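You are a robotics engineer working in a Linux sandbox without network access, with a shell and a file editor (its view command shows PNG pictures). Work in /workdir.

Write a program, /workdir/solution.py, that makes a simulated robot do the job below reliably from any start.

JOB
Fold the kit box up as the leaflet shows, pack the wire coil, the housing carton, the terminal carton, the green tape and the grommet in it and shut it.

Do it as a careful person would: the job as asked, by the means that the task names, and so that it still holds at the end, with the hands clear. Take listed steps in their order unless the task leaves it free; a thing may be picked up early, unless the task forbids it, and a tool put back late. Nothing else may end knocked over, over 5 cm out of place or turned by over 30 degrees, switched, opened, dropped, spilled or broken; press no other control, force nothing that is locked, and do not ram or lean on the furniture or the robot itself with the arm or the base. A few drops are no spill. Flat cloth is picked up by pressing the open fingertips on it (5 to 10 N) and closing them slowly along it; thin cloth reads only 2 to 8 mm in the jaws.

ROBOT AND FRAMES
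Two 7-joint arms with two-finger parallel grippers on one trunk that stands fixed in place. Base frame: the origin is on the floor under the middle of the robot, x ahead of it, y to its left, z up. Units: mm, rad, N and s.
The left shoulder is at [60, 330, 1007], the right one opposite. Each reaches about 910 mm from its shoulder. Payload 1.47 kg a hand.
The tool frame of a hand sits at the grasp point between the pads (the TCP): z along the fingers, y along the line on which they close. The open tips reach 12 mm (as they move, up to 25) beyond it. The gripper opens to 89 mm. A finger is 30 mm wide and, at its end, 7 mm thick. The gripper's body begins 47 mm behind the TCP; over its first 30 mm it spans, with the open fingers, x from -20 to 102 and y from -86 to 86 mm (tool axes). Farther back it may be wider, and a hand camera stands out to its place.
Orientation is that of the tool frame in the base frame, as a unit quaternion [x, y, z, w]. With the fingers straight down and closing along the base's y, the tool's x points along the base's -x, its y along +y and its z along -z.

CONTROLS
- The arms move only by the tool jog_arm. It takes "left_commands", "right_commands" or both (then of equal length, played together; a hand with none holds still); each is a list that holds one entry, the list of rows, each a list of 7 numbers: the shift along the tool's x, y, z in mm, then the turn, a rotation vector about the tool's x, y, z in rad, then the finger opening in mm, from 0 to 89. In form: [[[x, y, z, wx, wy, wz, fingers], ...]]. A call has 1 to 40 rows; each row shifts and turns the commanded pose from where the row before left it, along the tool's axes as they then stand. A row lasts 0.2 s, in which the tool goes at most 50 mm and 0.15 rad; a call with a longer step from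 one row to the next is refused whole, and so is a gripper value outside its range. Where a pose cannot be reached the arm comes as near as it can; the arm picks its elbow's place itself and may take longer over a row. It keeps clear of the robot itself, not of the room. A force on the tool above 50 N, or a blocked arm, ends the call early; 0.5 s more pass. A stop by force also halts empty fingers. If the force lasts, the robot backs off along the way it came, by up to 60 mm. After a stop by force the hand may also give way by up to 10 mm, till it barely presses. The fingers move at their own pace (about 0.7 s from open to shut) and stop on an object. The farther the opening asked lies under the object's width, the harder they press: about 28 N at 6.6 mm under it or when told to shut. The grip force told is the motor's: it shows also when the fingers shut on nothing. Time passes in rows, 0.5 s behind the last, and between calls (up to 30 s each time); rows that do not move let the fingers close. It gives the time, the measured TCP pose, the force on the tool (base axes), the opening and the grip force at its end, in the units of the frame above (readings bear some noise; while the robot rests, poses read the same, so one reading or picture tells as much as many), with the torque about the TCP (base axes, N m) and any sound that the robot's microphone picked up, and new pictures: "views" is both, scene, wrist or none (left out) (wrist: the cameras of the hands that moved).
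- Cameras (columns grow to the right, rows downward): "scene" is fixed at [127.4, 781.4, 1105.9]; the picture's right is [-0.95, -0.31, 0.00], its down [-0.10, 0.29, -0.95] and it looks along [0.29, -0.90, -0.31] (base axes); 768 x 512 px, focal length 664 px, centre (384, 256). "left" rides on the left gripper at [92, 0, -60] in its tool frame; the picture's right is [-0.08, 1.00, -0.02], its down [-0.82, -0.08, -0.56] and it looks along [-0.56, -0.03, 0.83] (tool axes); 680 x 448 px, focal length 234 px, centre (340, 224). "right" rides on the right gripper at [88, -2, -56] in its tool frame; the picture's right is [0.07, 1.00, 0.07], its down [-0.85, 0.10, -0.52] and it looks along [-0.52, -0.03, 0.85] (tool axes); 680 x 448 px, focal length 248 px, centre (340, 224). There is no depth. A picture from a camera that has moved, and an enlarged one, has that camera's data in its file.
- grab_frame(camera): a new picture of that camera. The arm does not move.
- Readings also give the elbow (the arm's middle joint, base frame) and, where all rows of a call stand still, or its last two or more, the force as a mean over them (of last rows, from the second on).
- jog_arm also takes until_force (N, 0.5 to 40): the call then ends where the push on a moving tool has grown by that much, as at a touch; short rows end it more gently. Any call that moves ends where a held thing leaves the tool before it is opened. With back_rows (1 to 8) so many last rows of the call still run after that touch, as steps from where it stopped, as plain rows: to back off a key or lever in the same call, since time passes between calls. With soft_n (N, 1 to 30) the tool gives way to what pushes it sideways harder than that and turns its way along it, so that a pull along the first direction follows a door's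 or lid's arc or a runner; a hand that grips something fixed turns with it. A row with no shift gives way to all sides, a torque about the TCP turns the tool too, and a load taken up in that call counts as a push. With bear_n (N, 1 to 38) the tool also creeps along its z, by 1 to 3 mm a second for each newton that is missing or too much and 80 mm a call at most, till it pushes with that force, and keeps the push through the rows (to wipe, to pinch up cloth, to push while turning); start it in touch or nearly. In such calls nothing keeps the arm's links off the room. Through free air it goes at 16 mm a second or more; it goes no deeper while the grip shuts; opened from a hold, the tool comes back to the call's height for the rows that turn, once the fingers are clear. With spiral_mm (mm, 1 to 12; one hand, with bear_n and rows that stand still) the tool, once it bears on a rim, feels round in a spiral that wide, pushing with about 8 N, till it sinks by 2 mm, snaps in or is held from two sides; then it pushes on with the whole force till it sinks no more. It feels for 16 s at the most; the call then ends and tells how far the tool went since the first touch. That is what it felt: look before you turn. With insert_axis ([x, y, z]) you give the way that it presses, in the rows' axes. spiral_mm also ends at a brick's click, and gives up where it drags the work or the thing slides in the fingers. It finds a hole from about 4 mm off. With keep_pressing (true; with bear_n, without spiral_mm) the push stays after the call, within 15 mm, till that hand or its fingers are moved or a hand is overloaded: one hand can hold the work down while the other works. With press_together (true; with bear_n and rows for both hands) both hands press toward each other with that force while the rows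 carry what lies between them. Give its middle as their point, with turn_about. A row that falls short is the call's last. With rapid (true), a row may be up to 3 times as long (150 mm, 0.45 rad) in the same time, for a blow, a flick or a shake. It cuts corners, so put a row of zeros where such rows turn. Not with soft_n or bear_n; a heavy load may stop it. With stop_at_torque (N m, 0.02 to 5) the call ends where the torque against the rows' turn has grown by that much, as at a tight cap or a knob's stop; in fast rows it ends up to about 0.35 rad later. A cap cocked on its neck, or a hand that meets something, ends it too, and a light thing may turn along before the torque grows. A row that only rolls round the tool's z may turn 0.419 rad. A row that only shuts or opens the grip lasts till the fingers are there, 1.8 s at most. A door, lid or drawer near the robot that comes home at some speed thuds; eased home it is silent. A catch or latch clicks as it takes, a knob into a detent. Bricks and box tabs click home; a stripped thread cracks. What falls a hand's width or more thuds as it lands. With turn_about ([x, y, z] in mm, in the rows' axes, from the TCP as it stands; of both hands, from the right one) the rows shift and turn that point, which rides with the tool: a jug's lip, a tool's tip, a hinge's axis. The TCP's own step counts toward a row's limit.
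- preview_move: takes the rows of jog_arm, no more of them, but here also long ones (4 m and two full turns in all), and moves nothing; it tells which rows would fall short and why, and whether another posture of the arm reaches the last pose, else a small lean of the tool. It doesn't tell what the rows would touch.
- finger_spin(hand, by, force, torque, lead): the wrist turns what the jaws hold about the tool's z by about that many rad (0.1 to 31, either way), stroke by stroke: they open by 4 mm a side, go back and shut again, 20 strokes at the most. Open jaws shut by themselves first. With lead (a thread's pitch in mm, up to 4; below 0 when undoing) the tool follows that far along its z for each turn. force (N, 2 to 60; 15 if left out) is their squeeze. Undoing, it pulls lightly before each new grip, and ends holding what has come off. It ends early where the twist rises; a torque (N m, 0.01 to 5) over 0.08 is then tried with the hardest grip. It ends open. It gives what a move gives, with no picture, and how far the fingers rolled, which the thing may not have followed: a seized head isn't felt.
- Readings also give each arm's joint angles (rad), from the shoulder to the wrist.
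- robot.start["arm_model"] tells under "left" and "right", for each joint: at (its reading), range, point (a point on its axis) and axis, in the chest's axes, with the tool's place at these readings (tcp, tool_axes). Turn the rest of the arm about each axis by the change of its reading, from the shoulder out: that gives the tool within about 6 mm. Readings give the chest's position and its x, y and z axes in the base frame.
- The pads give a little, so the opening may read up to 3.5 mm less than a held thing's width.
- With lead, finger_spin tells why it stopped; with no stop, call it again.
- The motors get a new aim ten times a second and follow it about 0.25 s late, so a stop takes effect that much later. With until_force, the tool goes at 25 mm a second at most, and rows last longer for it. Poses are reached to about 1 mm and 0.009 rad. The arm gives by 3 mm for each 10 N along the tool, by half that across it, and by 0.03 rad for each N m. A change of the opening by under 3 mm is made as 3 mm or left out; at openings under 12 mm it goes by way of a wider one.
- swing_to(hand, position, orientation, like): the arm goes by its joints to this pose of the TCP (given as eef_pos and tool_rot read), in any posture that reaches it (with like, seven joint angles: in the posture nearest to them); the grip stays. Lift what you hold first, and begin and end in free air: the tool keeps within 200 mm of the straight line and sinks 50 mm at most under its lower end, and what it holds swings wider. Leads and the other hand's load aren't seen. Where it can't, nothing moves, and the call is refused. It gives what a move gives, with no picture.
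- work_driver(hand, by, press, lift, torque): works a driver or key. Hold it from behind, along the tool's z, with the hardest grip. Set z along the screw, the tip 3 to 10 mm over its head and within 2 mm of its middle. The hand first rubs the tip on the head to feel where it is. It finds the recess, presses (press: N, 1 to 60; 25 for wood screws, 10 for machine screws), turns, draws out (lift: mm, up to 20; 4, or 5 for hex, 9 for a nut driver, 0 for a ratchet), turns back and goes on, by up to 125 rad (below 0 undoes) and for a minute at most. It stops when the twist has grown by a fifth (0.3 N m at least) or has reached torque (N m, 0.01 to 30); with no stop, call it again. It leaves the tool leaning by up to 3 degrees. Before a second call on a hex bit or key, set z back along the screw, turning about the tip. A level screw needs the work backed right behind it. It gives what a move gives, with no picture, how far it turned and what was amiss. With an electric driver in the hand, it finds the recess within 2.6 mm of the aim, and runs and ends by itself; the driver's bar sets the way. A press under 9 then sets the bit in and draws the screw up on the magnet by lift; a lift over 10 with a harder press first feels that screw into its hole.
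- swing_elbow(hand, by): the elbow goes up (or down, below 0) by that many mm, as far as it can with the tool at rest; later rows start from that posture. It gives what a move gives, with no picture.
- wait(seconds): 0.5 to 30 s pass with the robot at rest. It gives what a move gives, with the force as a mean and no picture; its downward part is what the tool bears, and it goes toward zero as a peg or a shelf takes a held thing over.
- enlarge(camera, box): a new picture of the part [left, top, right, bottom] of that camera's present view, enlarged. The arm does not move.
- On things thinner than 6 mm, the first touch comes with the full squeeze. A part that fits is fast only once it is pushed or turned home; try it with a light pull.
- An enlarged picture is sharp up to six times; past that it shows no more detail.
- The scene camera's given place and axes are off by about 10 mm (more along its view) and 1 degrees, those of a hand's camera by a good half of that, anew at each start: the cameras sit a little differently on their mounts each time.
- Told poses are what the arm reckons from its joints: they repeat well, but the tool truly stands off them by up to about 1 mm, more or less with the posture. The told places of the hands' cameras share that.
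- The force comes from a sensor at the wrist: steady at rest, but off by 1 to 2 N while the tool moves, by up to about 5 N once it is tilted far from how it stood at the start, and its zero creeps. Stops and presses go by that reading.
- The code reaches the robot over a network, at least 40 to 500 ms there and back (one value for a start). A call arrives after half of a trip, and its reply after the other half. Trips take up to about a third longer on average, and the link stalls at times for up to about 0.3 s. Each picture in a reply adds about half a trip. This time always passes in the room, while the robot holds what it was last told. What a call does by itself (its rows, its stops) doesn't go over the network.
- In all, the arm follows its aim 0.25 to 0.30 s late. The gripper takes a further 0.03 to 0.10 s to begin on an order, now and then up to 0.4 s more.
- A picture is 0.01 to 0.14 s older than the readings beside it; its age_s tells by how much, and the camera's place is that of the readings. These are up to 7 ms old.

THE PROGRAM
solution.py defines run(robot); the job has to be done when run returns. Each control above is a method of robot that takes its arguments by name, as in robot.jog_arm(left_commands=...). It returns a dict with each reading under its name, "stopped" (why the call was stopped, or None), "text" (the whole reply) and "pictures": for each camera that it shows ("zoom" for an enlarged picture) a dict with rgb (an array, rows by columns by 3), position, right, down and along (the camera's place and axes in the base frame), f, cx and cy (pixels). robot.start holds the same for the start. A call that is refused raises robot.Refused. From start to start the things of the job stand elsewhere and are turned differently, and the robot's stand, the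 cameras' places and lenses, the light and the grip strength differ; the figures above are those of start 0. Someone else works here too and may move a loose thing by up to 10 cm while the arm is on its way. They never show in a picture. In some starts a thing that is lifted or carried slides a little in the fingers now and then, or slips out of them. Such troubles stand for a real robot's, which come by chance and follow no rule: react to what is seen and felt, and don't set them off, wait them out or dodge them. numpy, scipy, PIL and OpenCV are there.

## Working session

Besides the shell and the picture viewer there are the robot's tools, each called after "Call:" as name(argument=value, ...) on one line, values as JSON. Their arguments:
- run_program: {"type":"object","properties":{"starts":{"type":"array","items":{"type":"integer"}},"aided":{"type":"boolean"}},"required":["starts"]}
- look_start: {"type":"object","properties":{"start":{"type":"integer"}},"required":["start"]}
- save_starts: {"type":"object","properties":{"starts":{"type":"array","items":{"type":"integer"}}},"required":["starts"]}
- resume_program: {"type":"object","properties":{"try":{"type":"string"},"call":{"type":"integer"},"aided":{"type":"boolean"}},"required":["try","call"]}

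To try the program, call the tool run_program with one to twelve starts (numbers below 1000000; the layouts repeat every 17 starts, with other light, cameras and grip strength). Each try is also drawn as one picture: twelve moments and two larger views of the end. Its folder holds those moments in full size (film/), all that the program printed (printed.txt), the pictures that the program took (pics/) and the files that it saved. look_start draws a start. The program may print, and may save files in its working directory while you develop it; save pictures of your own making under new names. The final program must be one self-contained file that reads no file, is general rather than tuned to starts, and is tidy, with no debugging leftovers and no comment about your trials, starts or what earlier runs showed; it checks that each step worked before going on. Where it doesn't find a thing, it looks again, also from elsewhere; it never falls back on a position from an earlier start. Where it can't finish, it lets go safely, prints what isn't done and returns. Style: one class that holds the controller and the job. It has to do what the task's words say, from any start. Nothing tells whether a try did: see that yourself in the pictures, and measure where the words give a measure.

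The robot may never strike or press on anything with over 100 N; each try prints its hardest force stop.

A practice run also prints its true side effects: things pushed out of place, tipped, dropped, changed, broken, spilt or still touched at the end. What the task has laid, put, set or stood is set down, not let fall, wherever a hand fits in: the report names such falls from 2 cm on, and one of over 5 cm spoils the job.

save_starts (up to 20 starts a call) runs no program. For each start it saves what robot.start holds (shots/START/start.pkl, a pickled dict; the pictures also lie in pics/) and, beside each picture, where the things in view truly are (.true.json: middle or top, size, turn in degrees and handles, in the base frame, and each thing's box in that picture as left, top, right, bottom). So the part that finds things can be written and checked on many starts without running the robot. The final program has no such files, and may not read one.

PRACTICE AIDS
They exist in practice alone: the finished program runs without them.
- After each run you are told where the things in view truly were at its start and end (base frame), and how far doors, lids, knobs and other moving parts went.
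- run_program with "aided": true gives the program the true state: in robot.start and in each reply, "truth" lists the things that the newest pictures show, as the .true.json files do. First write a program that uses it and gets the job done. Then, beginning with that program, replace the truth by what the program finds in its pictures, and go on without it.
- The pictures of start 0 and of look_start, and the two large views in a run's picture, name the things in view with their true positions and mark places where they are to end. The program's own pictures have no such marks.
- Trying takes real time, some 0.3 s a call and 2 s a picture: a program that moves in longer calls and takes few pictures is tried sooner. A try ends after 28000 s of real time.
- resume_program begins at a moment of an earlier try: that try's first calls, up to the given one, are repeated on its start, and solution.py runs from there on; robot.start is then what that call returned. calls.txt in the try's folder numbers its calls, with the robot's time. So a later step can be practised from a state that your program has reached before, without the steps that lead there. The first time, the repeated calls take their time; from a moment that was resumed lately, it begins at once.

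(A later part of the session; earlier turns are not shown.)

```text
truly, at the start (base frame, mm): kit box middle [511.0, -156.0, 747.0], turned -6.0 degrees; wire coil middle [481.0, -417.0, 754.0]; kit box inside top [511.0, -154.0, 748.0], turned -6.0 degrees; housing carton middle [499.0, 319.0, 761.0], turned -54.0 degrees; terminal carton middle [474.0, -532.0, 759.0], turned 135.0 degrees; green tape middle [725.0, -414.0, 755.0], turned 110.0 degrees; grommet middle [379.0, 48.0, 759.0], turned -92.0 degrees; kit box left lid wing middle [430.0, 97.0, 747.0], turned to 0.0 degrees (shut 90.0, open 0.0); kit box lid middle [536.0, 82.0, 747.0], turned to 0.0 degrees (shut 90.0, open 0.0); kit box left back ear middle [408.0, -22.0, 747.0], turned to 0.0 degrees (shut 90.0, open 0.0); kit box back wall middle [524.0, -34.0, 747.0], turned to -0.0 degrees (shut 90.0, open 0.0); kit box lid flap middle [548.0, 194.0, 747.0], turned to 0.0 degrees (shut 90.0, open 0.0); kit box right lid wing middle [643.0, 74.0, 747.0], turned to 0.0 degrees (shut 90.0, open 0.0); kit box right back ear middle [640.0, -47.0, 747.0], turned to 0.0 degrees (shut 90.0, open 0.0); kit box inner wall middle [492.0, -334.0, 747.0], turned to 0.0 degrees (shut 90.0, open 0.0); kit box left side middle [395.0, -143.0, 747.0], turned to 0.0 degrees (shut 90.0, open 0.0)
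truly, at the end (base frame, mm): kit box middle [479.0, -120.0, 747.0], turned 3.0 degrees; kit box inside top [479.0, -119.0, 748.0], turned 3.0 degrees; grommet middle [453.0, -57.0, 762.0], turned 171.0 degrees; kit box wall top middle [483.0, -214.0, 798.0], turned to 90.6 degrees (shut 90.0, open 0.0); kit box front wall middle [484.0, -217.0, 773.0], turned to 89.4 degrees (shut 90.0, open 0.0); kit box lid flap middle [483.0, -206.0, 776.0], turned to 88.0 degrees (shut 90.0, open 0.0); kit box inner wall middle [483.0, -210.0, 773.0], turned to 88.6 degrees (shut 90.0, open 0.0); kit box lid middle [479.0, -114.0, 798.0], turned to 91.8 degrees (shut 90.0, open 0.0); kit box left lid wing middle [391.0, -122.0, 778.0], turned to 88.3 degrees (shut 90.0, open 0.0); kit box left side middle [387.0, -125.0, 773.0], turned to 90.0 degrees (shut 90.0, open 0.0); kit box right lid wing middle [566.0, -113.0, 778.0], turned to 88.0 degrees (shut 90.0, open 0.0); kit box right side middle [570.0, -116.0, 773.0], turned to 89.9 degrees (shut 90.0, open 0.0)
truly, parts that move: kit box left lid wing turns from 90 (shut) to 0 (open) degrees: 0 at the start, 0 to 148.4 on the way, 88.3 at the end; kit box lid turns from 90 (shut) to 0 (open) degrees: 0 at the start, -1.8 to 92 on the way, 91.8 at the end; kit box left back ear turns from 90 (shut) to 0 (open) degrees: 0 at the start, -37.6 to 153.6 on the way, 85.8 at the end; kit box back wall turns from 90 (shut) to 0 (open) degrees: -0 at the start, -0 to 88.3 on the way, 88.3 at the end; kit box lid flap turns from 90 (shut) to 0 (open) degrees: 0 at the start, -32 to 132.3 on the way, 88 at the end; kit box right lid wing turns from 90 (shut) to 0 (open) degrees: 0 at the start, -0.1 to 147.7 on the way, 88 at the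 end; kit box right back ear turns from 90 (shut) to 0 (open) degrees: 0 at the start, -35.4 to 157 on the way, 89.5 at the end; kit box inner wall turns from 90 (shut) to 0 (open) degrees: 0 at the start, 0 to 109.1 on the way, 88.6 at the end

start 1019: the program ran to its end; ended at 693 s after 307 calls; force stops 0; side effects: none; picture: runs/085_start1019/film.png
truly, at the start (base frame, mm): kit box middle [611.0, 30.0, 743.0], turned -7.0 degrees; wire coil middle [495.0, -407.0, 749.0]; kit box inside top [612.0, 31.0, 744.0], turned -7.0 degrees; housing carton middle [528.0, -312.0, 756.0], turned -113.0 degrees; terminal carton middle [632.0, 476.0, 755.0], turned -125.0 degrees; green tape middle [662.0, -335.0, 750.0], turned 132.0 degrees; grommet middle [477.0, 353.0, 755.0], turned -82.0 degrees; kit box inner wall middle [588.0, -148.0, 743.0], turned to 0.0 degrees (shut 90.0, open 0.0); kit box left front ear middle [479.0, -77.0, 743.0], turned to -0.0 degrees (shut 90.0, open 0.0); kit box wall top middle [592.0, -120.0, 743.0], turned to -0.0 degrees (shut 90.0, open 0.0); kit box front wall middle [596.0, -92.0, 743.0], turned to -0.0 degrees (shut 90.0, open 0.0); kit box left back ear middle [511.0, 166.0, 743.0], turned to 0.0 degrees (shut 90.0, open 0.0); kit box left lid wing middle [536.0, 284.0, 743.0], turned to 0.0 degrees (shut 90.0, open 0.0); kit box right front ear middle [712.0, -107.0, 743.0], turned to -0.0 degrees (shut 90.0, open 0.0); kit box left side middle [495.0, 45.0, 743.0], turned to 0.0 degrees (shut 90.0, open 0.0); kit box back wall middle [627.0, 151.0, 743.0], turned to -0.0 degrees (shut 90.0, open 0.0)
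truly, at the end (base frame, mm): kit box middle [539.0, -101.0, 743.0], turned -4.0 degrees; kit box inside top [539.0, -99.0, 744.0], turned -4.0 degrees; grommet middle [521.0, -33.0, 758.0], turned -177.0 degrees; kit box wall top middle [532.0, -194.0, 794.0], turned to 89.4 degrees (shut 90.0, open 0.0); kit box front wall middle [531.0, -197.0, 768.0], turned to 89.4 degrees (shut 90.0, open 0.0); kit box inner wall middle [532.0, -190.0, 769.0], turned to 89.8 degrees (shut 90.0, open 0.0); kit box lid flap middle [532.0, -186.0, 771.0], turned to 86.7 degrees (shut 90.0, open 0.0); kit box lid middle [539.0, -94.0, 793.0], turned to 93.0 degrees (shut 90.0, open 0.0); kit box left lid wing middle [452.0, -90.0, 773.0], turned to 88.3 degrees (shut 90.0, open 0.0); kit box left side middle [448.0, -94.0, 768.0], turned to 90.4 degrees (shut 90.0, open 0.0); kit box right side middle [630.0, -108.0, 768.0], turned to 89.9 degrees (shut 90.0, open 0.0); spray bottle middle [854.0, -458.0, 876.0], turned -1.0 degrees
truly, parts that move: kit box inner wall turns from 90 (shut) to 0 (open) degrees: 0 at the start, 0 to 109.1 on the way, 89.8 at the end; kit box left front ear turns from 90 (shut) to 0 (open) degrees: -0 at the start, -37.7 to 150.7 on the way, 89.6 at the end; kit box wall top turns from 90 (shut) to 0 (open) degrees: -0 at the start, -0 to 96.7 on the way, 89.4 at the end; kit box front wall turns from 90 (shut) to 0 (open) degrees: -0 at the start, -0 to 90.5 on the way, 89.4 at the end; kit box left back ear turns from 90 (shut) to 0 (open) degrees: 0 at the start, -37.7 to 153.9 on the way, 89.5 at the end; kit box left lid wing turns from 90 (shut) to 0 (open) degrees: 0 at the start, 0 to 148.4 on the way, 88.3 at the end; kit box right front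 ear turns from 90 (shut) to 0 (open) degrees: -0 at the start, -37.6 to 153.3 on the way, 89.6 at the end; kit box left side turns from 90 (shut) to 0 (open) degrees: 0 at the start, 0 to 148.9 on the way, 90.4 at the end

start 1020: the program ran to its end; ended at 392 s after 176 calls; force stops 0; side effects: none; picture: runs/085_start1020/film.png
truly, at the start (base frame, mm): kit box middle [412.0, -158.0, 746.0], turned 0.0 degrees; wire coil middle [481.0, -420.0, 752.0]; kit box inside top [412.0, -156.0, 747.0], turned 0.0 degrees; housing carton middle [346.0, 311.0, 759.0], turned 56.0 degrees; terminal carton middle [435.0, -504.0, 758.0], turned -115.0 degrees; green tape middle [451.0, 292.0, 754.0], turned 120.0 degrees; grommet middle [533.0, -551.0, 757.0], turned 47.0 degrees; kit box lid middle [413.0, 81.0, 746.0], turned to 0.0 degrees (shut 90.0, open 0.0); kit box back wall middle [413.0, -36.0, 746.0], turned to -0.0 degrees (shut 90.0, open 0.0); kit box right lid wing middle [520.0, 84.0, 746.0], turned to 0.0 degrees (shut 90.0, open 0.0); kit box right back ear middle [530.0, -37.0, 746.0], turned to 0.0 degrees (shut 90.0, open 0.0); kit box left lid wing middle [306.0, 85.0, 746.0], turned to 0.0 degrees (shut 90.0, open 0.0); kit box inner wall middle [411.0, -337.0, 746.0], turned to 0.0 degrees (shut 90.0, open 0.0); kit box lid flap middle [414.0, 194.0, 746.0], turned to 0.0 degrees (shut 90.0, open 0.0); kit box left back ear middle [296.0, -35.0, 746.0], turned to 0.0 degrees (shut 90.0, open 0.0); kit box wall top middle [411.0, -309.0, 746.0], turned to -0.0 degrees (shut 90.0, open 0.0)
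truly, at the end (base frame, mm): kit box middle [441.0, -129.0, 746.0], turned -8.0 degrees; wire coil middle [481.0, -420.0, 752.0]; kit box inside top [442.0, -127.0, 747.0], turned -8.0 degrees; housing carton middle [346.0, 311.0, 759.0], turned 56.0 degrees; terminal carton middle [435.0, -504.0, 758.0], turned -115.0 degrees; green tape middle [451.0, 292.0, 754.0], turned 120.0 degrees; grommet middle [533.0, -551.0, 757.0], turned 47.0 degrees; kit box inner wall middle [417.0, -307.0, 746.0], turned to -0.0 degrees (shut 90.0, open 0.0); kit box wall top middle [421.0, -278.0, 746.0], turned to -0.0 degrees (shut 90.0, open 0.0); kit box right front ear middle [541.0, -266.0, 746.0], turned to 0.0 degrees (shut 90.0, open 0.0); kit box front wall middle [425.0, -250.0, 746.0], turned to 0.0 degrees (shut 90.0, open 0.0); kit box lid flap middle [489.0, 220.0, 746.0], turned to 0.0 degrees (shut 90.0, open 0.0); kit box left front ear middle [309.0, -234.0, 746.0], turned to 0.0 degrees (shut 90.0, open 0.0); kit box right side middle [557.0, -145.0, 746.0], turned to 0.0 degrees (shut 90.0, open 0.0); box leaflet middle [780.0, -213.0, 877.0], turned -95.0 degrees; kit box lid middle [474.0, 108.0, 746.0], turned to 0.0 degrees (shut 90.0, open 0.0)
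truly, parts that move: kit box lid turns from 90 (shut) to 0 (open) degrees: 0 at the start, 0 to 0 on the way, 0 at the end; kit box back wall turns from 90 (shut) to 0 (open) degrees: -0 at the start, -0 to -0 on the way, -0 at the end; kit box right lid wing turns from 90 (shut) to 0 (open) degrees: 0 at the start, 0 to 0 on the way, 0 at the end; kit box right back ear turns from 90 (shut) to 0 (open) degrees: 0 at the start, 0 to 0 on the way, -0 at the end; kit box left lid wing turns from 90 (shut) to 0 (open) degrees: 0 at the start, 0 to 0 on the way, 0 at the end; kit box inner wall turns from 90 (shut) to 0 (open) degrees: 0 at the start, 0 to 0 on the way, -0 at the end; kit box lid flap turns from 90 (shut) to 0 (open) degrees: 0 at the start, 0 to 0 on the way, 0 at the end; kit box left back ear turns from 90 (shut) to 0 (open) degrees: 0 at the start, 0 to 0 on the way, 0 at the end
Stopped, because the blank could not be brought into reach. Not done: laying the blank out, folding the sides, folding the front, folding the back, folding the wings and the flap, packing the parts, shutting the box.

start 1021: the program ran to its end; ended at 709 s after 312 calls; force stops 0; side effects: none; picture: runs/085_start1021/film.png
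truly, at the start (base frame, mm): kit box middle [516.0, -93.0, 744.0], turned 45.0 degrees; wire coil middle [699.0, -403.0, 751.0]; kit box inside top [515.0, -92.0, 746.0], turned 45.0 degrees; housing carton middle [433.0, -319.0, 758.0], turned 107.0 degrees; terminal carton middle [460.0, 356.0, 756.0], turned -65.0 degrees; green tape middle [466.0, -395.0, 752.0], turned -146.0 degrees; grommet middle [595.0, 370.0, 755.0], turned -174.0 degrees; kit box right lid wing middle [422.0, 155.0, 744.0], turned to 0.0 degrees (shut 90.0, open 0.0); kit box left side middle [433.0, -175.0, 744.0], turned to 0.0 degrees (shut 90.0, open 0.0); kit box right back ear middle [514.0, 76.0, 744.0], turned to 0.0 degrees (shut 90.0, open 0.0); kit box lid middle [348.0, 77.0, 744.0], turned to -0.0 degrees (shut 90.0, open 0.0); kit box left front ear middle [518.0, -263.0, 744.0], turned to -0.0 degrees (shut 90.0, open 0.0); kit box back wall middle [430.0, -6.0, 744.0], turned to -0.0 degrees (shut 90.0, open 0.0); kit box left back ear middle [347.0, -88.0, 744.0], turned to 0.0 degrees (shut 90.0, open 0.0); kit box lid flap middle [270.0, 158.0, 744.0], turned to -0.0 degrees (shut 90.0, open 0.0); kit box front wall middle [602.0, -181.0, 744.0], turned to -0.0 degrees (shut 90.0, open 0.0)
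truly, at the end (base frame, mm): kit box inside top [505.0, -90.0, 746.0], turned 10.0 degrees; grommet middle [472.0, -31.0, 758.0], turned 110.0 degrees; kit box wall top middle [521.0, -184.0, 795.0], turned to 91.4 degrees (shut 90.0, open 0.0); kit box front wall middle [522.0, -187.0, 770.0], turned to 89.4 degrees (shut 90.0, open 0.0); kit box lid flap middle [520.0, -176.0, 774.0], turned to 87.2 degrees (shut 90.0, open 0.0); kit box inner wall middle [520.0, -180.0, 770.0], turned to 87.8 degrees (shut 90.0, open 0.0); kit box lid middle [504.0, -85.0, 795.0], turned to 92.5 degrees (shut 90.0, open 0.0); kit box left lid wing middle [419.0, -102.0, 775.0], turned to 88.2 degrees (shut 90.0, open 0.0); kit box left side middle [415.0, -107.0, 770.0], turned to 90.3 degrees (shut 90.0, open 0.0); kit box right lid wing middle [591.0, -73.0, 775.0], turned to 88.4 degrees (shut 90.0, open 0.0); spray bottle middle [861.0, 345.0, 878.0], turned 104.0 degrees; kit box right side middle [596.0, -76.0, 770.0], turned to 90.1 degrees (shut 90.0, open 0.0)
truly, parts that move: kit box right lid wing turns from 90 (shut) to 0 (open) degrees: 0 at the start, 0 to 148.6 on the way, 88.4 at the end; kit box left side turns from 90 (shut) to 0 (open) degrees: 0 at the start, 0 to 149.8 on the way, 90.3 at the end; kit box right back ear turns from 90 (shut) to 0 (open) degrees: 0 at the start, -29.3 to 157.9 on the way, 89.5 at the end; kit box lid turns from 90 (shut) to 0 (open) degrees: -0 at the start, -2 to 92.5 on the way, 92.5 at the end; kit box left front ear turns from 90 (shut) to 0 (open) degrees: -0 at the start, -41.1 to 152.3 on the way, 89.6 at the end; kit box back wall turns from 90 (shut) to 0 (open) degrees: -0 at the start, -0 to 87.5 on the way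, 87.5 at the end; kit box left back ear turns from 90 (shut) to 0 (open) degrees: 0 at the start, -41.1 to 152.3 on the way, 89.5 at the end; kit box lid flap turns from 90 (shut) to 0 (open) degrees: -0 at the start, -29.6 to 131.7 on the way, 87.2 at the end

start 1022: the program ran to its end; ended at 824 s after 327 calls; force stops 0; side effects: none; picture: runs/085_start1022/film.png
truly, at the start (base frame, mm): kit box middle [533.0, -202.0, 735.0], turned -17.0 degrees; wire coil middle [719.0, -567.0, 742.0]; kit box inside top [533.0, -201.0, 737.0], turned -17.0 degrees; housing carton middle [651.0, 191.0, 749.0], turned 66.0 degrees; terminal carton middle [534.0, -542.0, 747.0], turned 20.0 degrees; green tape middle [436.0, -467.0, 743.0], turned 23.0 degrees; grommet middle [432.0, 13.0, 748.0], turned -151.0 degrees; kit box lid middle [602.0, 27.0, 735.0], turned to 0.0 degrees (shut 90.0, open 0.0); kit box left lid wing middle [500.0, 61.0, 735.0], turned to 0.0 degrees (shut 90.0, open 0.0); kit box back wall middle [568.0, -85.0, 735.0], turned to -0.0 degrees (shut 90.0, open 0.0); kit box left back ear middle [456.0, -52.0, 735.0], turned to 0.0 degrees (shut 90.0, open 0.0); kit box lid flap middle [634.0, 135.0, 735.0], turned to 0.0 degrees (shut 90.0, open 0.0); kit box right lid wing middle [705.0, -1.0, 735.0], turned to 0.0 degrees (shut 90.0, open 0.0); kit box right back ear middle [680.0, -119.0, 735.0], turned to 0.0 degrees (shut 90.0, open 0.0); kit box left side middle [420.0, -168.0, 735.0], turned to 0.0 degrees (shut 90.0, open 0.0); kit box inner wall middle [481.0, -374.0, 735.0], turned to 0.0 degrees (shut 90.0, open 0.0)
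truly, at the end (base frame, mm): kit box middle [527.0, -115.0, 735.0], turned -8.0 degrees; kit box inside top [527.0, -114.0, 737.0], turned -8.0 degrees; grommet middle [517.0, -48.0, 751.0], turned -16.0 degrees; kit box wall top middle [513.0, -208.0, 786.0], turned to 89.5 degrees (shut 90.0, open 0.0); kit box front wall middle [513.0, -211.0, 761.0], turned to 89.4 degrees (shut 90.0, open 0.0); kit box lid flap middle [514.0, -200.0, 765.0], turned to 87.3 degrees (shut 90.0, open 0.0); kit box inner wall middle [514.0, -204.0, 761.0], turned to 89.7 degrees (shut 90.0, open 0.0); kit box lid middle [528.0, -108.0, 786.0], turned to 92.4 degrees (shut 90.0, open 0.0); kit box left lid wing middle [440.0, -99.0, 766.0], turned to 88.1 degrees (shut 90.0, open 0.0); kit box left side middle [436.0, -102.0, 761.0], turned to 89.5 degrees (shut 90.0, open 0.0); kit box right lid wing middle [614.0, -124.0, 766.0], turned to 87.9 degrees (shut 90.0, open 0.0); kit box right side middle [617.0, -129.0, 761.0], turned to 89.5 degrees (shut 90.0, open 0.0)
truly, parts that move: kit box lid turns from 90 (shut) to 0 (open) degrees: 0 at the start, -1.6 to 92.4 on the way, 92.4 at the end; kit box left lid wing turns from 90 (shut) to 0 (open) degrees: 0 at the start, 0 to 148.1 on the way, 88.1 at the end; kit box back wall turns from 90 (shut) to 0 (open) degrees: -0 at the start, -0 to 87.5 on the way, 87.5 at the end; kit box left back ear turns from 90 (shut) to 0 (open) degrees: 0 at the start, -26.7 to 152.9 on the way, 89.4 at the end; kit box lid flap turns from 90 (shut) to 0 (open) degrees: 0 at the start, -30.4 to 132.2 on the way, 87.3 at the end; kit box right lid wing turns from 90 (shut) to 0 (open) degrees: 0 at the start, 0 to 147.4 on the way, 87.9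 at the end; kit box right back ear turns from 90 (shut) to 0 (open) degrees: 0 at the start, -33.5 to 157.9 on the way, 90.2 at the end; kit box left side turns from 90 (shut) to 0 (open) degrees: 0 at the start, 0 to 145.8 on the way, 89.5 at the end

start 1023: the program ran to its end; ended at 804 s after 340 calls; force stops 0; side effects: none; picture: runs/085_start1023/film.png
truly, at the start (base frame, mm): kit box middle [632.0, -16.0, 739.0], turned 14.0 degrees; wire coil middle [782.0, -339.0, 746.0]; kit box inside top [632.0, -14.0, 741.0], turned 14.0 degrees; housing carton middle [647.0, 395.0, 754.0], turned -138.0 degrees; terminal carton middle [592.0, -336.0, 751.0], turned -95.0 degrees; green tape middle [503.0, -273.0, 747.0], turned -140.0 degrees; grommet middle [424.0, 349.0, 750.0], turned 51.0 degrees; kit box left lid wing middle [470.0, 194.0, 739.0], turned to 0.0 degrees (shut 90.0, open 0.0); kit box left back ear middle [489.0, 75.0, 739.0], turned to 0.0 degrees (shut 90.0, open 0.0); kit box lid middle [575.0, 217.0, 739.0], turned to 0.0 degrees (shut 90.0, open 0.0); kit box back wall middle [603.0, 103.0, 739.0], turned to -0.0 degrees (shut 90.0, open 0.0); kit box left side middle [518.0, -44.0, 739.0], turned to 0.0 degrees (shut 90.0, open 0.0); kit box lid flap middle [548.0, 326.0, 739.0], turned to 0.0 degrees (shut 90.0, open 0.0); kit box right lid wing middle [678.0, 246.0, 739.0], turned to 0.0 degrees (shut 90.0, open 0.0); kit box left front ear middle [548.0, -163.0, 739.0], turned to -0.0 degrees (shut 90.0, open 0.0); kit box right back ear middle [717.0, 130.0, 739.0], turned to 0.0 degrees (shut 90.0, open 0.0)
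truly, at the end (base frame, mm): kit box middle [529.0, 41.0, 739.0], turned 6.0 degrees; wire coil middle [569.0, 8.0, 749.0]; kit box inside top [529.0, 42.0, 741.0], turned 6.0 degrees; housing carton middle [567.0, 91.0, 757.0], turned 96.0 degrees; terminal carton middle [490.0, -13.0, 754.0], turned -174.0 degrees; green tape middle [489.0, 48.0, 750.0], turned -71.0 degrees; grommet middle [500.0, 103.0, 753.0], turned -51.0 degrees; kit box back wall middle [519.0, 138.0, 765.0], turned to 87.5 degrees (shut 90.0, open 0.0); kit box left back ear middle [457.0, 127.0, 765.0], turned to 89.5 degrees (shut 90.0, open 0.0); kit box right back ear middle [582.0, 140.0, 765.0], turned to 89.5 degrees (shut 90.0, open 0.0); kit box wall top middle [540.0, -52.0, 790.0], turned to 89.6 degrees (shut 90.0, open 0.0); kit box lid middle [529.0, 48.0, 790.0], turned to 92.4 degrees (shut 90.0, open 0.0); kit box left front ear middle [478.0, -59.0, 765.0], turned to 89.6 degrees (shut 90.0, open 0.0); kit box front wall middle [540.0, -56.0, 765.0], turned to 89.4 degrees (shut 90.0, open 0.0)
truly, parts that move: kit box left lid wing turns from 90 (shut) to 0 (open) degrees: 0 at the start, 0 to 148.4 on the way, 88.3 at the end; kit box left back ear turns from 90 (shut) to 0 (open) degrees: 0 at the start, -33.4 to 154.3 on the way, 89.5 at the end; kit box lid turns from 90 (shut) to 0 (open) degrees: 0 at the start, -1.6 to 92.4 on the way, 92.4 at the end; kit box back wall turns from 90 (shut) to 0 (open) degrees: -0 at the start, -0 to 87.5 on the way, 87.5 at the end; kit box left side turns from 90 (shut) to 0 (open) degrees: 0 at the start, 0 to 148 on the way, 90 at the end; kit box lid flap turns from 90 (shut) to 0 (open) degrees: 0 at the start, -33.7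 to 132.3 on the way, 87.2 at the end; kit box right lid wing turns from 90 (shut) to 0 (open) degrees: 0 at the start, 0 to 147.7 on the way, 88 at the end; kit box left front ear turns from 90 (shut) to 0 (open) degrees: -0 at the start, -33.4 to 152.7 on the way, 89.6 at the end
```

```bash
cd /workdir; cat src/60_layout.py; ls runs/085_start1020/pics | head -60 | tr '\n' ' '
```

```text
    # ------------------------------------------------------------------ making room

    def swept_distance(self, points, origin, frame):
        """How far points are from the blank on its way to a pose, and from the fingers that lift its edges there."""
        angle = wrap(heading(frame[:, 1]) - heading(self.frame[:, 1]))
        local = (points - origin) @ frame
        distances = [slab_distance(local, 185, -50, 70), slab_distance(local, 45, -245, 0)]
        for t in np.linspace(0, 1, 7):
            between = self.origin + (origin - self.origin) * t
            distances.append(flat_distance((points - between) @ turn(Z, angle * t) @ self.frame))
        return np.min(distances, 0)

    def in_the_way(self, origin, frame):
        distances = self.swept_distance(np.array([seen.middle for seen in self.parts.values()]), origin, frame)
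        return [name for name, distance in zip(self.parts, distances) if distance < self.parts[name].size[0] / 2 + 10]

    def strain(self, origins, frame):
        """How much these poses lack table under the box, room for the hands and reach."""
        def at(*points):
            return origins[:, None] + np.array([(u, v, 0) for u, v in points]) @ frame.T

        lacks = [(3, 22 - look_up(self.inland, at((-92, -97), (-92, 97), (-40, -215), (-20, 330)))),
                 (3, 45 - look_up(self.room, at((195, -30), (195, 15), (195, 60), (160, -150), (160, 150), (100, 250),
                                                (0, -300), (60, 400), (40, 500), (20, 600), (0, 650)))),
                 (.1, 110 - look_up(self.room, at(*[(170, v) for v in range(-200, 501, 70)], (0, 620)))),
                 (2, np.minimum(*(self.reach(hand, at((165, 10))) for hand in HANDS)) + 10 - REACH),
                 (.3, self.reach(self.front, at((140, -130), (50, 50))) - REACH),
                 (.3, self.reach(self.rear, at((140, 130), (50, -50))) - REACH),
                 (.3, 330 - self.reach(self.front, at((-165, 10), (0, -225)))),
                 (.3, 380 - self.reach(self.rear, at((0, 450), (0, 600))))]
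        return sum(weight * lack.max(1).clip(0) for weight, lack in lacks)

    def work_pose(self):
        """The nearest pose of the blank in which both hands can do every fold."""
        origins = self.origin + np.array(list(itertools.product(range(-150, 151, 10), range(-300, 301, 15), [0])))
        skew = wrap(heading(self.frame[:, 1]) - 90, 180)
        options = []
        for angle in range(-100, 101, 4):
            if abs(skew + angle) < 22:
                frame = turn(Z, angle) @ self.frame
                shift = np.linalg.norm(origins - self.origin, axis=1) + 3 * abs(angle)
                cost = self.strain(origins, frame) + shift / 25 + 8 * (shift > 0) + max(0, abs(skew + angle) - 10)
                options += [(cost[i] + 5 * len(self.in_the_way(origins[i], frame)), origins[i], frame)
                            for i in np.argsort(cost)[:40]]
        return min(options, key=lambda option: option[0])[1:]

    def free_spot(self, hand, name, origin, frame):
        """A place near a part where it is easy to take and clear of the box and of its way to this pose."""
        seen = self.parts[name]
        cells, radius = GRID + Z * self.origin[2], seen.size[0] / 2
        reach = self.reach(hand, cells)
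        # Each distance, with what is wished for and what is needed.
        demands = [(self.inland - radius, 25, 0), (self.room, 120, 60), (reach, 370, 290),
                   (reach, REACH - 20, REACH + 70), (self.part_distance(cells, name) - radius, 40, 15),
                   (self.swept_distance(cells, origin, frame) - radius, 25, 17),
                   (slab_distance((cells - origin) @ frame, *LID), 110, 40)]
        lack = np.max([(wish - distance) / (wish - need) for distance, wish, need in demands], 0)
        cost = 600 * lack.clip(0) + np.linalg.norm(cells - seen.middle, axis=-1)
        return cells[np.unravel_index(cost.argmin(), cost.shape)]

    def set_aside(self, hand, name, origin, frame):
        """Carries a part to a free spot, turned so that the hand has room there now and when it is packed."""
        seen, spot, options = self.parts[name], self.free_spot(hand, name, origin, frame), []
        grips = self.grips(hand, name, seen, self.folded)
        for angle in range(-90, 91, 30):
            moved = seen._replace(middle=spot, angle=seen.angle + angle)
            later = self.best_grip(self.nearer(spot), name, moved)
            merit = later.worth + 5 * later.fits - abs(angle) / 40
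            options += [(merit + 2 * grip.worth + 2 * min(there.room, 6), grip, angle)
                        for grip, there in zip(grips, self.grips(hand, name, moved, self.folded))]
        _, grip, angle = max(options, key=lambda option: option[0])
        self.transfer(hand, name, grip, spot, angle)

    def drag(self, origin, frame):
        """Slides the blank to a pose, with a fingertip on each of its far ears."""
        def fingers(z, step=None):
            plans = {}
            for hand in HANDS:
                side = self.side(hand)
                aim = self.aim(hand, 113 * U + 120 * side + Z * z, upright(U, side, 15))
                p, R = self.eased(hand, aim.p, aim.R)
                plans[hand] = [Aim(p + Z * 15 * abs(R[2, 0]), R, 0, step)]
            return plans

        for hand in (self.front, self.rear):
            self.travel(hand, *fingers(25)[hand], 110)
        self.move_both(fingers(CARD + 3, 10))
        self.move_both(dict.fromkeys(HANDS, [STAY] * 3), bear_n=10)
        start, to_lid = self.origin, self.frame[:, 1]
        angle = wrap(heading(frame[:, 1]) - heading(to_lid))
        plans = {hand: [] for hand in HANDS}
        for t in np.linspace(0, 1, 8):
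            self.set_pose(start + (origin - start) * t, turn(Z, angle * t) @ to_lid)
            for hand, aims in fingers(CARD - 3, 10).items():
                plans[hand] += aims
        self.move_both(plans, bear_n=10)
        self.move_both({hand: [Aim(self.tcp(hand) + Z * 110)] for hand in HANDS}, step=20)

    def measure(self, hand):
        """Locates the box from above; returns the view."""
        self.park(OTHER[hand])
        view = self.look_down(hand, self.to_base(V * (0 if self.folded else 60)))
        self.locate(hand, view)
        return view

    def lay_out(self):
        """Moves parts aside and slides the blank to where it can be folded."""
        origin, frame = self.work_pose()
        for attempt in range(14):
            blocking = self.in_the_way(origin, frame)
            if blocking:
                self.set_aside(self.inspect(blocking[0])[0], blocking[0], origin, frame)
                continue
            self.measure(self.front)
            near = np.linalg.norm(self.origin - origin) < 25 and self.frame[:, 1] @ frame[:, 1] > cos(4)
            easy = self.strain(self.origin[None], self.frame) < self.strain(origin[None], frame) + 8 + 3 * attempt
            if near and easy and not self.in_the_way(self.origin, self.frame):
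                break
            if not self.in_the_way(origin, frame):
                self.drag(origin, frame)
        else:
            raise RuntimeError('the blank could not be brought into reach')
        for name in PARTS:
            if self.best_grip(self.nearer(self.parts[name].middle), name, self.parts[name]).room < 3:
                self.set_aside(self.inspect(name)[0], name, self.origin, self.frame)
000_left.json 000_left.png 000_right.json 000_right.png 000_scene.json 000_scene.png 005_left.json 005_left.png 007_right.json 007_right.png 011_left.json 011_left.png 013_right.json 013_right.png 024_left.json 024_left.png 028_left.json 028_left.png 038_right.json 038_right.png 042_right.json 042_right.png 048_right.json 048_right.png 061_right.json 061_right.png 074_right.json 074_right.png 087_right.json 087_right.png 099_right.json 099_right.png 111_right.json 111_right.png 123_right.json 123_right.png 135_right.json 135_right.png 146_right.json 146_right.png 158_right.json 158_right.png 169_right.json 169_right.png 180_right.json 180_right.png 192_right.json 192_right.png 203_right.json 203_right.png 
```

View /workdir/runs/085_start1020/film.png

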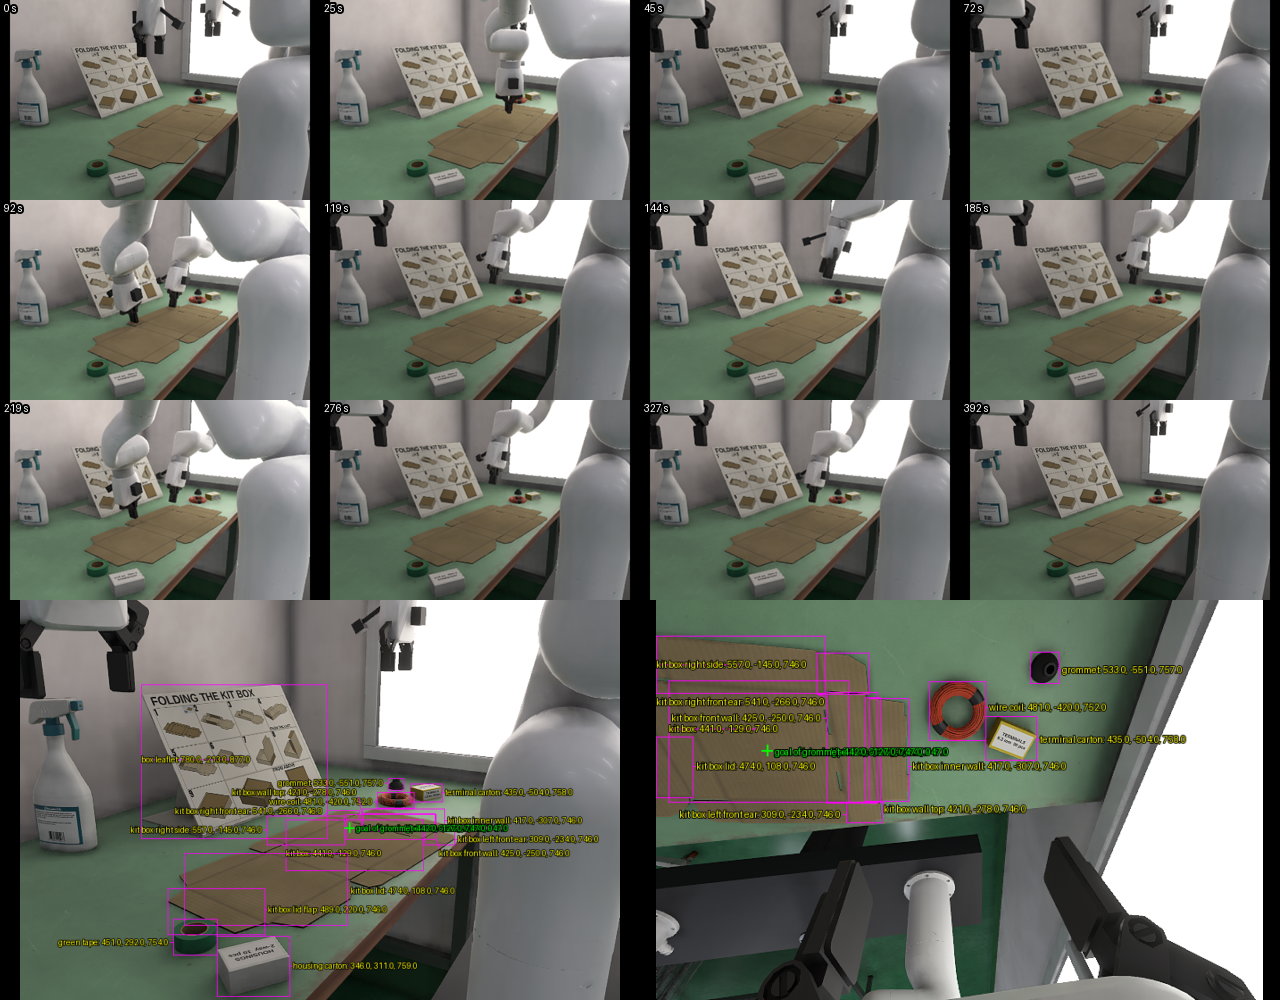

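```bash
cd /workdir && cat src/40_sight.py src/22_pictures.py
```

```text
    # ------------------------------------------------------------------ sight

    def photo(self, hand):
        """A view from a hand's camera."""
        self.wait(hand)
        picture = self.robot.grab_frame(camera=hand)['pictures'][hand]
        eye = np.array(picture['position'], float)
        view = dict(hand=hand, rgb=picture['rgb'], eye=eye, f=picture['f'], jacobian=self.jacobian(hand, eye),
                    axes=np.column_stack([picture['right'], picture['down'], picture['along']]),
                    centre=np.array([picture['cx'], picture['cy']]) - .5,
                    hands={h: (self.tcp(h), self.tool(h), self.width(h)) for h in HANDS})
        view = corrected(view, self.lens_error[hand])
        return dict(view, clear=unhidden(view))

    def overhead(self, hand, eye, bearing, tilt):
        """The waypoint that puts a hand's camera at this place; at a tilt of 30 it looks straight down."""
        R = upright(level(bearing), level(bearing), -tilt)
        return Aim(eye - R @ self.mount[hand], R, OPEN)

    def look_down(self, hand, point, height=280):
        """A view from right above a point of the table, or from a little beyond one that is near the shoulder."""
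        eye = self.within(hand, point, np.interp(self.reach(hand, point), [380, 520], [430, 520]), 850) + Z * height
        tilt = np.interp(self.reach(hand, eye), [420, 560], [0, 30])
        self.travel(hand, self.overhead(hand, eye, self.bearing(hand, point), tilt), 175)
        return self.photo(hand)

    def set_pose(self, origin, to_lid):
        """Sets the box frame, with u pointing away from the robot."""
        across = np.cross(to_lid, Z)
        self.origin = np.array(origin, float)
        self.frame = np.column_stack([across * np.copysign(1, across[0]), to_lid, Z])
        self.rear, self.front = HANDS if to_lid[1] > 0 else HANDS[::-1]

    def fit_outline(self, views, reaches, trust):
        """Fits the box frame and the cameras' errors, smaller the more they are trusted, to the outline.

        Returns the share of the visible outline that matches in the worst view, and the errors.
        """
        origin, frame, outline = self.origin, self.frame, self.outline

        def model(x, view):
            view = corrected(view, x[3:].reshape(2, -1)[HANDS.index(view['hand'])])
            R = turn(Z, x[2]) @ frame
            points, normals = origin + [*x[:2], 0] + outline.points @ R.T, outline.outward @ R.T
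            points[:, 2] += outline.height * (np.sum((view['eye'] - points) * normals, 1) < 0)
            return view, points, normals

        def misses(x):
            return [np.sum((pixels - project(*model(x, view)[:2])) * across, 1)[found]
                    for view, (pixels, across, found) in zip(views, edges)]

        def costs(x):
            return np.r_[np.arcsinh(np.concatenate(misses(x)) / .4), x[:3] / 50, x[3:] * trust]

        x = np.zeros(31)
        for reach in reaches:
            edges = [card_edges(*model(x, view), reach) for view in views]
            x = optimize.least_squares(costs, x, max_nfev=20).x
        self.set_pose(origin + [*x[:2], 0], turn(Z, x[2]) @ frame[:, 1])
        due = [np.isfinite(sample(view['clear'], edge[0])[:, 0]).sum() for view, edge in zip(views, edges)]
        return min(np.sum(abs(miss) < 1.5) / max(n, 40) for miss, n in zip(misses(x), due)), x[3:].reshape(2, -1)

    def classify(self, view):
        """Adds the colour masks to a view."""
        points = self.to_base(BLANK.points + BLANK.outward * 15) if self.bare is None else self.bare
        tint = tints(view, points[flat_distance(self.to_box(points)) > 5])
        if self.card_tint is None:
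            on_card = self.to_base(BLANK.points - BLANK.outward * 12)
            self.card_tint = np.nanmedian(sample(tint, project(view, on_card)), 0)
        return dict(view, colours=colours(tint, self.card_tint))

    def chart(self, views):
        """Maps how far each place lies inside the table's edge, and how far from anything tall."""
        cells = GRID + Z * self.origin[2]

        def seen(mask_of):
            return np.any([morph(sample(mask_of(view), project(view, cells)) > .5, cv2.MORPH_OPEN, 3)
                           for view in views], 0)

        table = seen(lambda view: view['colours']['table'])
        known = (flat_distance(self.to_box(cells)) < 10) | (self.part_distance(cells) < 30)
        pieces, _ = ndimage.label(morph(table, cv2.MORPH_OPEN, 7) | known)
        table &= np.isin(pieces, pieces[known])
        before = GRID[..., 0] < np.polyval(near_edge(table), GRID[..., 1])
        hull = cv2.convexHull(np.int32(np.argwhere(table & ~before)[:, ::-1]))
        top = cv2.fillConvexPoly(np.zeros(table.shape, np.uint8), hull, 1) > 0
        walls = seen(lambda view: np.isfinite(view['clear'][..., 0])) & ~seen(lambda view: view['colours']['floor'])
        tall = morph(np.where(top, ~(table | known), walls & ~before), cv2.MORPH_OPEN, 7)
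        pieces, _ = ndimage.label(tall)
        self.inland = depth_in(top)
        self.room = depth_in(~np.isin(pieces, pieces[tall & (self.inland > -20)]))
        self.bare = cells[table & (self.inland > 15)][::7]

    def note_parts(self, views, names=PARTS, doubt=4, shift=np.inf):
        """Keeps the best sighting of each part, up to a distance from the last; returns the names of those not seen."""
        missing = []
        for name in names:
            found = [seen for view in views for seen in sightings(view, name, self.origin[2])
                     if seen.doubt < doubt and look_up(self.inland, seen.middle[None]) > -5
                     and np.linalg.norm(seen.middle - self.parts.get(name, seen).middle) < shift]
            if found:
                self.parts[name] = min(found, key=lambda seen: seen.doubt)
            else:
                missing.append(name)
        return missing

    def locate(self, hand, view):
        """Measures where the box lies now, with what is in it, if need be in a second view from higher up."""
        pose = self.origin, self.frame[:, 1]
        packed = {name: self.to_box(seen.middle) for name, seen in self.parts.items() if self.by_box(seen.middle)}
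        for attempt in range(3):
            if attempt == 2:
                view = self.look_down(hand, self.origin, 400)
            if attempt:
                origin, yaw = search_outline([view], self.origin[2], self.outline)
                self.set_pose(origin, level(yaw + 90))
            if self.fit_outline([view], (12, 6, 3, 2), trust=100)[0] > .7:
                for name, place in packed.items():
                    self.parts[name] = self.parts[name]._replace(middle=self.to_base(place))
                return
            self.set_pose(*pose)
        raise RuntimeError('the box is not to be seen')

    def wide_views(self):
        """Two views from each hand that cover the table."""
        views = []
        for x, y, tilt in ((560, 250, 0), (590, 290, 25)):
            self.move_both({hand: [self.overhead(hand, np.array([x, y * SIDE[hand], 1150 + 1.6 * tilt]), 0, tilt)]
                            for hand in HANDS})
            views += [self.photo(hand) for hand in HANDS]
        return views

    def survey(self):
        """Finds the blank, feels the table's height, calibrates the cameras and maps the table."""
        self.move_both({hand: [Aim(np.maximum(self.tcp(hand), [0, -np.inf, 1060]))] for hand in HANDS})
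        for _ in range(3):
            wide, close, heights = self.wide_views(), [], []
            origin, yaw = search_outline(wide, self.origin[2], self.outline)
            self.set_pose(origin, level(yaw + 90))
            self.park(*HANDS)
            for hand in HANDS:
                middle = self.within(hand, self.to_base([0, 85, 0]), 450, 620)
                bearing = self.bearing(hand, middle)
                self.travel(hand, Aim(self.within(hand, self.origin, 0, 660) + Z * 60, upright(level(bearing)), 0), 150)
                if not self.touch(hand, 70, step=3, force=3):
                    raise RuntimeError('the table was not felt')
                heights.append(self.tip(hand)[2] - CARD)
                for side in (bearing - 80, bearing + 80):
                    self.travel(hand, self.overhead(hand, middle + level(side) * 50 + Z * 300, side, 20), 100)
                    close.append(self.photo(hand))
                self.park(hand)
            self.origin[2] += np.mean(heights)
            match, errors = self.fit_outline(wide + close, (14, 9, 6, 4, 2), trust=2)
            if match > .6 and np.ptp(heights) < 2.5:
                break
        else:
            raise RuntimeError('the blank was not found')
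        self.lens_error = dict(zip(HANDS, errors))
        views = [self.classify(corrected(view, self.lens_error[view['hand']])) for view in close + wide]
        missing = self.note_parts(views)
        self.chart(views)
        for name in missing:
            views += self.seek(name)
            self.chart(views)

    def seek(self, name):
        """Looks over the table, piece by piece, until a part is seen; returns the views."""
        places = [np.array([x, y, self.origin[2]]) for y in (-400, 400, -130, 130) for x in (500, 700)]
        if name in self.parts:
            places.sort(key=lambda place: np.linalg.norm(place - self.parts[name].middle))
        views = []
        for place in places:
            hand = self.nearer(place)
            self.park(OTHER[hand])
            views.append(self.classify(self.look_down(hand, place, 420)))
            if not self.note_parts(views[-1:], [name]):
                return views
        raise RuntimeError(f'the {name} is not to be seen')


def outline_of(half, height):
    """The outline through these corners and their mirror images."""
    corners = np.array([(u, v, 0) for u, v in half])
    points, outward = [], []
    for a, b in zip(corners, corners[1:]):
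        n = int(np.linalg.norm(b - a) / 5)
        points += [a + (b - a) * (i + .5) / n for i in range(n)]
        outward += [unit(np.cross(b - a, Z))] * n
    return Outline(*(np.vstack([rows, np.multiply(rows, [-1, 1, 1])]) for rows in (points, outward)), height)


BLANK, TRAY = outline_of(HALF_BLANK, CARD), outline_of(HALF_TRAY, RIM)


def project(view, points):
    """Columns and rows of base frame points in a picture."""
    d = (points - view['eye']) @ view['axes']
    return view['centre'] + view['f'] * d[..., :2] / np.maximum(d[..., 2:], 1)


def unproject(view, pixels, z):
    """The points at this height that the pixels show."""
    rays = np.c_[(pixels - view['centre']) / view['f'], np.ones(len(pixels))] @ view['axes'].T
    return view['eye'] + rays * (z - view['eye'][2]) / np.minimum(rays[:, 2:], -1e-3)


def corrected(view, error):
    """The view under these errors of the camera's mount, its lens and the joints, in multiples of the usual."""
    sag = view['jacobian'] @ error[7:] * .0007
    by_arm, by_mount = Rotation.from_rotvec([sag[3:], error[3:6] * .01]).as_matrix()
    return dict(view, eye=view['eye'] + sag[:3] + view['axes'] @ error[:3] * 5, f=view['f'] * (1 + error[6] * .012),
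                axes=by_arm @ view['axes'] @ by_mount)


def sample(image, pixels):
    """The values of an image at these pixels; NaN outside it."""
    flat = np.float32(pixels).reshape(-1, pixels.shape[-2], 2)
    values = cv2.remap(np.float32(image), flat, None, cv2.INTER_LINEAR, borderValue=(np.nan,) * 4)
    return values.reshape(pixels.shape[:-1] + image.shape[2:])


def look_up(chart, points):
    """The values of a map of the room at base frame points."""
    cells = (points[..., :2] - GRID[0, 0, :2]) / CELL
    return ndimage.map_coordinates(chart, np.moveaxis(cells, -1, 0), order=1, mode='nearest')


def morph(mask, operation, size):
    kernel = cv2.getStructuringElement(cv2.MORPH_ELLIPSE, (int(size) | 1,) * 2)
    return cv2.morphologyEx(np.uint8(mask), operation, kernel) > 0


def depth_in(mask):
    """How far each cell of the map lies inside the mask; below zero outside it."""
    return (ndimage.distance_transform_edt(mask) - ndimage.distance_transform_edt(~mask)) * CELL


def near_edge(mask):
    """The straight line, x over y, that bounds a region of the map toward the robot."""
    columns = np.flatnonzero(mask.sum(0) > 20)
    x, y = GRID[mask.argmax(0)[columns], columns, :2].T
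    lines = [np.polyfit(y[[i, k]], x[[i, k]], 1) for i, k in itertools.combinations(range(0, len(x), 6), 2)]
    return max(lines, key=lambda line: np.sum(abs(np.polyval(line, y) - x) < 6) - np.sum(np.polyval(line, y) > x + 15))


def unhidden(view):
    """The picture with NaN where the hands may be."""
    mask = np.zeros(view['rgb'].shape[:2], np.uint8)
    for hand, (tcp, R, gap) in view['hands'].items():
        tip, blocks = tip_length(gap), [[(-25, 25), (-55, 55), (-70, -42)]]
        for side in (1, -1):
            blocks += [[(-20, 20), (side * (gap / 2 - 6), side * (gap / 2 + 19)), (tip - 50, tip + 7)],
                       [(-20, 20), (side * (gap / 2 - 10), side * 90), (-50, tip - 38)]]
        if hand != view['hand']:
            blocks += [[(-60, 115), (-55, 55), (-125, -45)], [(-70, 70), (-70, 70), (-300, -120)]]
        for block in blocks:
            corners = tcp + np.array(list(itertools.product(*block))) @ R.T
            corners = corners[(corners - view['eye']) @ view['axes'][:, 2] > 10]
            if len(corners) > 2:
                cv2.fillConvexPoly(mask, cv2.convexHull(np.int32(project(view, corners))), 1)
    return np.where(mask[..., None], np.float32('nan'), cv2.GaussianBlur(np.float32(view['rgb']), (0, 0), .7))


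def search_outline(views, z, outline):
    """The rough place and turn at which an outline best matches brown-to-green edges."""
    slopes = np.zeros(GRID.shape[:2] + (2,), np.float32)
    for view in views:
        red, green, _ = np.moveaxis(sample(view['clear'], project(view, GRID + Z * (z + outline.height))), -1, 0)
        slope = np.nan_to_num(np.dstack(np.gradient(ndimage.gaussian_filter(np.log((green + 20) / (red + 20)), 1.2))))
        slopes += slope / (np.linalg.norm(slope, axis=-1, keepdims=True) + .05)
    half = 80
    slopes, best = np.pad(slopes, ((half, half), (half, half), (0, 0))), (0, None, None)
    for yaw in range(-90, 270, 2):
        R, stencil = turn(Z, yaw)[:2], np.zeros((2 * half + 1, 2 * half + 1, 2), np.float32)
        stencil[tuple(np.int32(np.rint(R @ outline.points.T / CELL)) + half)] = outline.outward @ R.T
        _, score, _, (column, row) = cv2.minMaxLoc(cv2.matchTemplate(slopes, stencil, cv2.TM_CCORR))
        if score >= best[0]:
            best = score, GRID[row, column] + Z * z, yaw
    return best[1:]


def card_edges(view, points, normals, reach):
    """Where card gives way to table near each point: pixels, their normals, and which were found."""
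    pixels = project(view, points)
    across = (project(view, points + np.cross(Z, normals)) - pixels)[:, ::-1] * [-1, 1]
    across /= np.linalg.norm(across, axis=1, keepdims=True) + 1e-9
    steps = np.arange(-reach - 4, reach + 4.1, .5)
    red, green, _ = np.moveaxis(sample(view['clear'], pixels[:, None] + across[:, None] * steps[:, None]), -1, 0)
    redness = np.nan_to_num((red - green) / (np.mean(red + green, axis=1, keepdims=True) + 10))
    drop = -ndimage.gaussian_filter1d(redness, 2, axis=1, order=1)
    each, peak = np.arange(len(points)), 8 + drop[:, 8:-8].argmax(1)
    before, top, after = (drop[each, peak + k] for k in (-1, 0, 1))
    shift = (before - after) / (2 * (before - 2 * top + after) - 1e-9)
    found = (top > .008) & (abs(shift) < 1)
    return pixels + across * (steps[peak] + shift.clip(-1, 1) / 2)[:, None], across, found


def tints(view, table_points):
    """Redness, blueness and lightness of each pixel, as log ratios to the table top, or shaded card, round it."""
    def around(mask):
        sums = cv2.blur(cv2.blur(np.dstack([np.nan_to_num(tint) * mask, mask]), (61, 61)), (61, 61))
        return sums[..., :3] / (sums[..., 3:] + .02)

    red, green, blue = np.moveaxis(np.log(view['clear'] + 8), -1, 0)
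    tint = np.dstack([red - green, blue - green, green])
    tint -= np.nanmedian(sample(tint, project(view, table_points)), 0)
    bare = (abs(tint) < [.1, .1, .5]).all(-1, keepdims=True)
    card = (abs(tint - [.42, -.25, -.7]) < [.17, .28, .8]).all(-1, keepdims=True)
    return tint - np.where(bare | [True, True, False], around(bare), around(bare | card))


def colours(tint, card):
    """A mask for each colour of the job; card is the tint of the blank."""
    red, blue, light = np.moveaxis(tint, -1, 0)
    grey = red - blue < .6 * (card[0] - card[1])
    return {'table': (np.hypot(red, blue) < .07) & (abs(light + .15) < .4),
            'floor': (red < .05) & (blue < .2),
            'card': (abs(red - card[0]) < card[0] / 2) & (abs(blue - card[1] + .03) < .15) & (abs(light + .6) < 1.2),
            'red': red > .72,
            'white': (light > .22) & grey & (red > -.05),
            'yellow': (blue < card[1] - .16) & (red > .08) & (red < .65) & (light > -.35),
            'green': (red < -.14) & (blue < .03),
            'black': (light < -.5) & grey & (red > -.1) & (blue > -.08)}


def sightings(view, name, z):
    """The blobs of a view that look like this part lying on a table of this height."""
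    part, masks = PARTS[name], view['colours']
    scale = view['f'] / (view['eye'][2] - z)
    carton = part.colour in ('white', 'yellow')
    mask = masks['white'] | masks['yellow'] if carton else masks[part.colour]
    mask = morph(morph(mask, cv2.MORPH_CLOSE, (20 if part.colour == 'red' else 5) * scale + 1), cv2.MORPH_OPEN, 3)
    for contour in cv2.findContours(np.uint8(mask), cv2.RETR_LIST, cv2.CHAIN_APPROX_NONE)[0]:
        hull = cv2.convexHull(contour)
        rim = np.float32(unproject(view, hull[:, 0], z + part.widest)[:, :2])
        middle, size, angle = cv2.minAreaRect(rim)
        if size[0] < size[1]:
            size, angle = size[::-1], angle + 90
        middle = np.array([*middle, z])
        slant = np.linalg.norm((middle - view['eye'])[:2]) / (view['eye'][2] - z)
        if not (.7 * part.size[1] < size[0] < 1.2 * part.size[0] + 30 * slant and size[1] > .7 * part.size[2]):
            continue
        inside = cv2.fillConvexPoly(np.zeros(mask.shape, np.uint8), hull, 1) > 0
        ring = morph(inside, cv2.MORPH_DILATE, 8 + 16 * scale) & ~morph(inside, cv2.MORPH_DILATE, 4 + 6 * scale)
        alone = (masks['table'] | masks['card'])[ring].mean()
        cut_off = np.isnan(np.pad(view['clear'][1:-1, 1:-1, 0], 1, constant_values=np.nan)[ring]).any()
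        if cut_off or alone < .5 or mask[inside].mean() < .35:
            continue
        if carton and (masks['yellow'][inside].mean() > .02) != (part.colour == 'yellow'):
            continue
        odd = abs(np.log(np.divide(size, part.size[:2]))).sum()
        yield Sighting(slant + 2 * (1 - alone) + 2 * odd, middle, size, angle)
```

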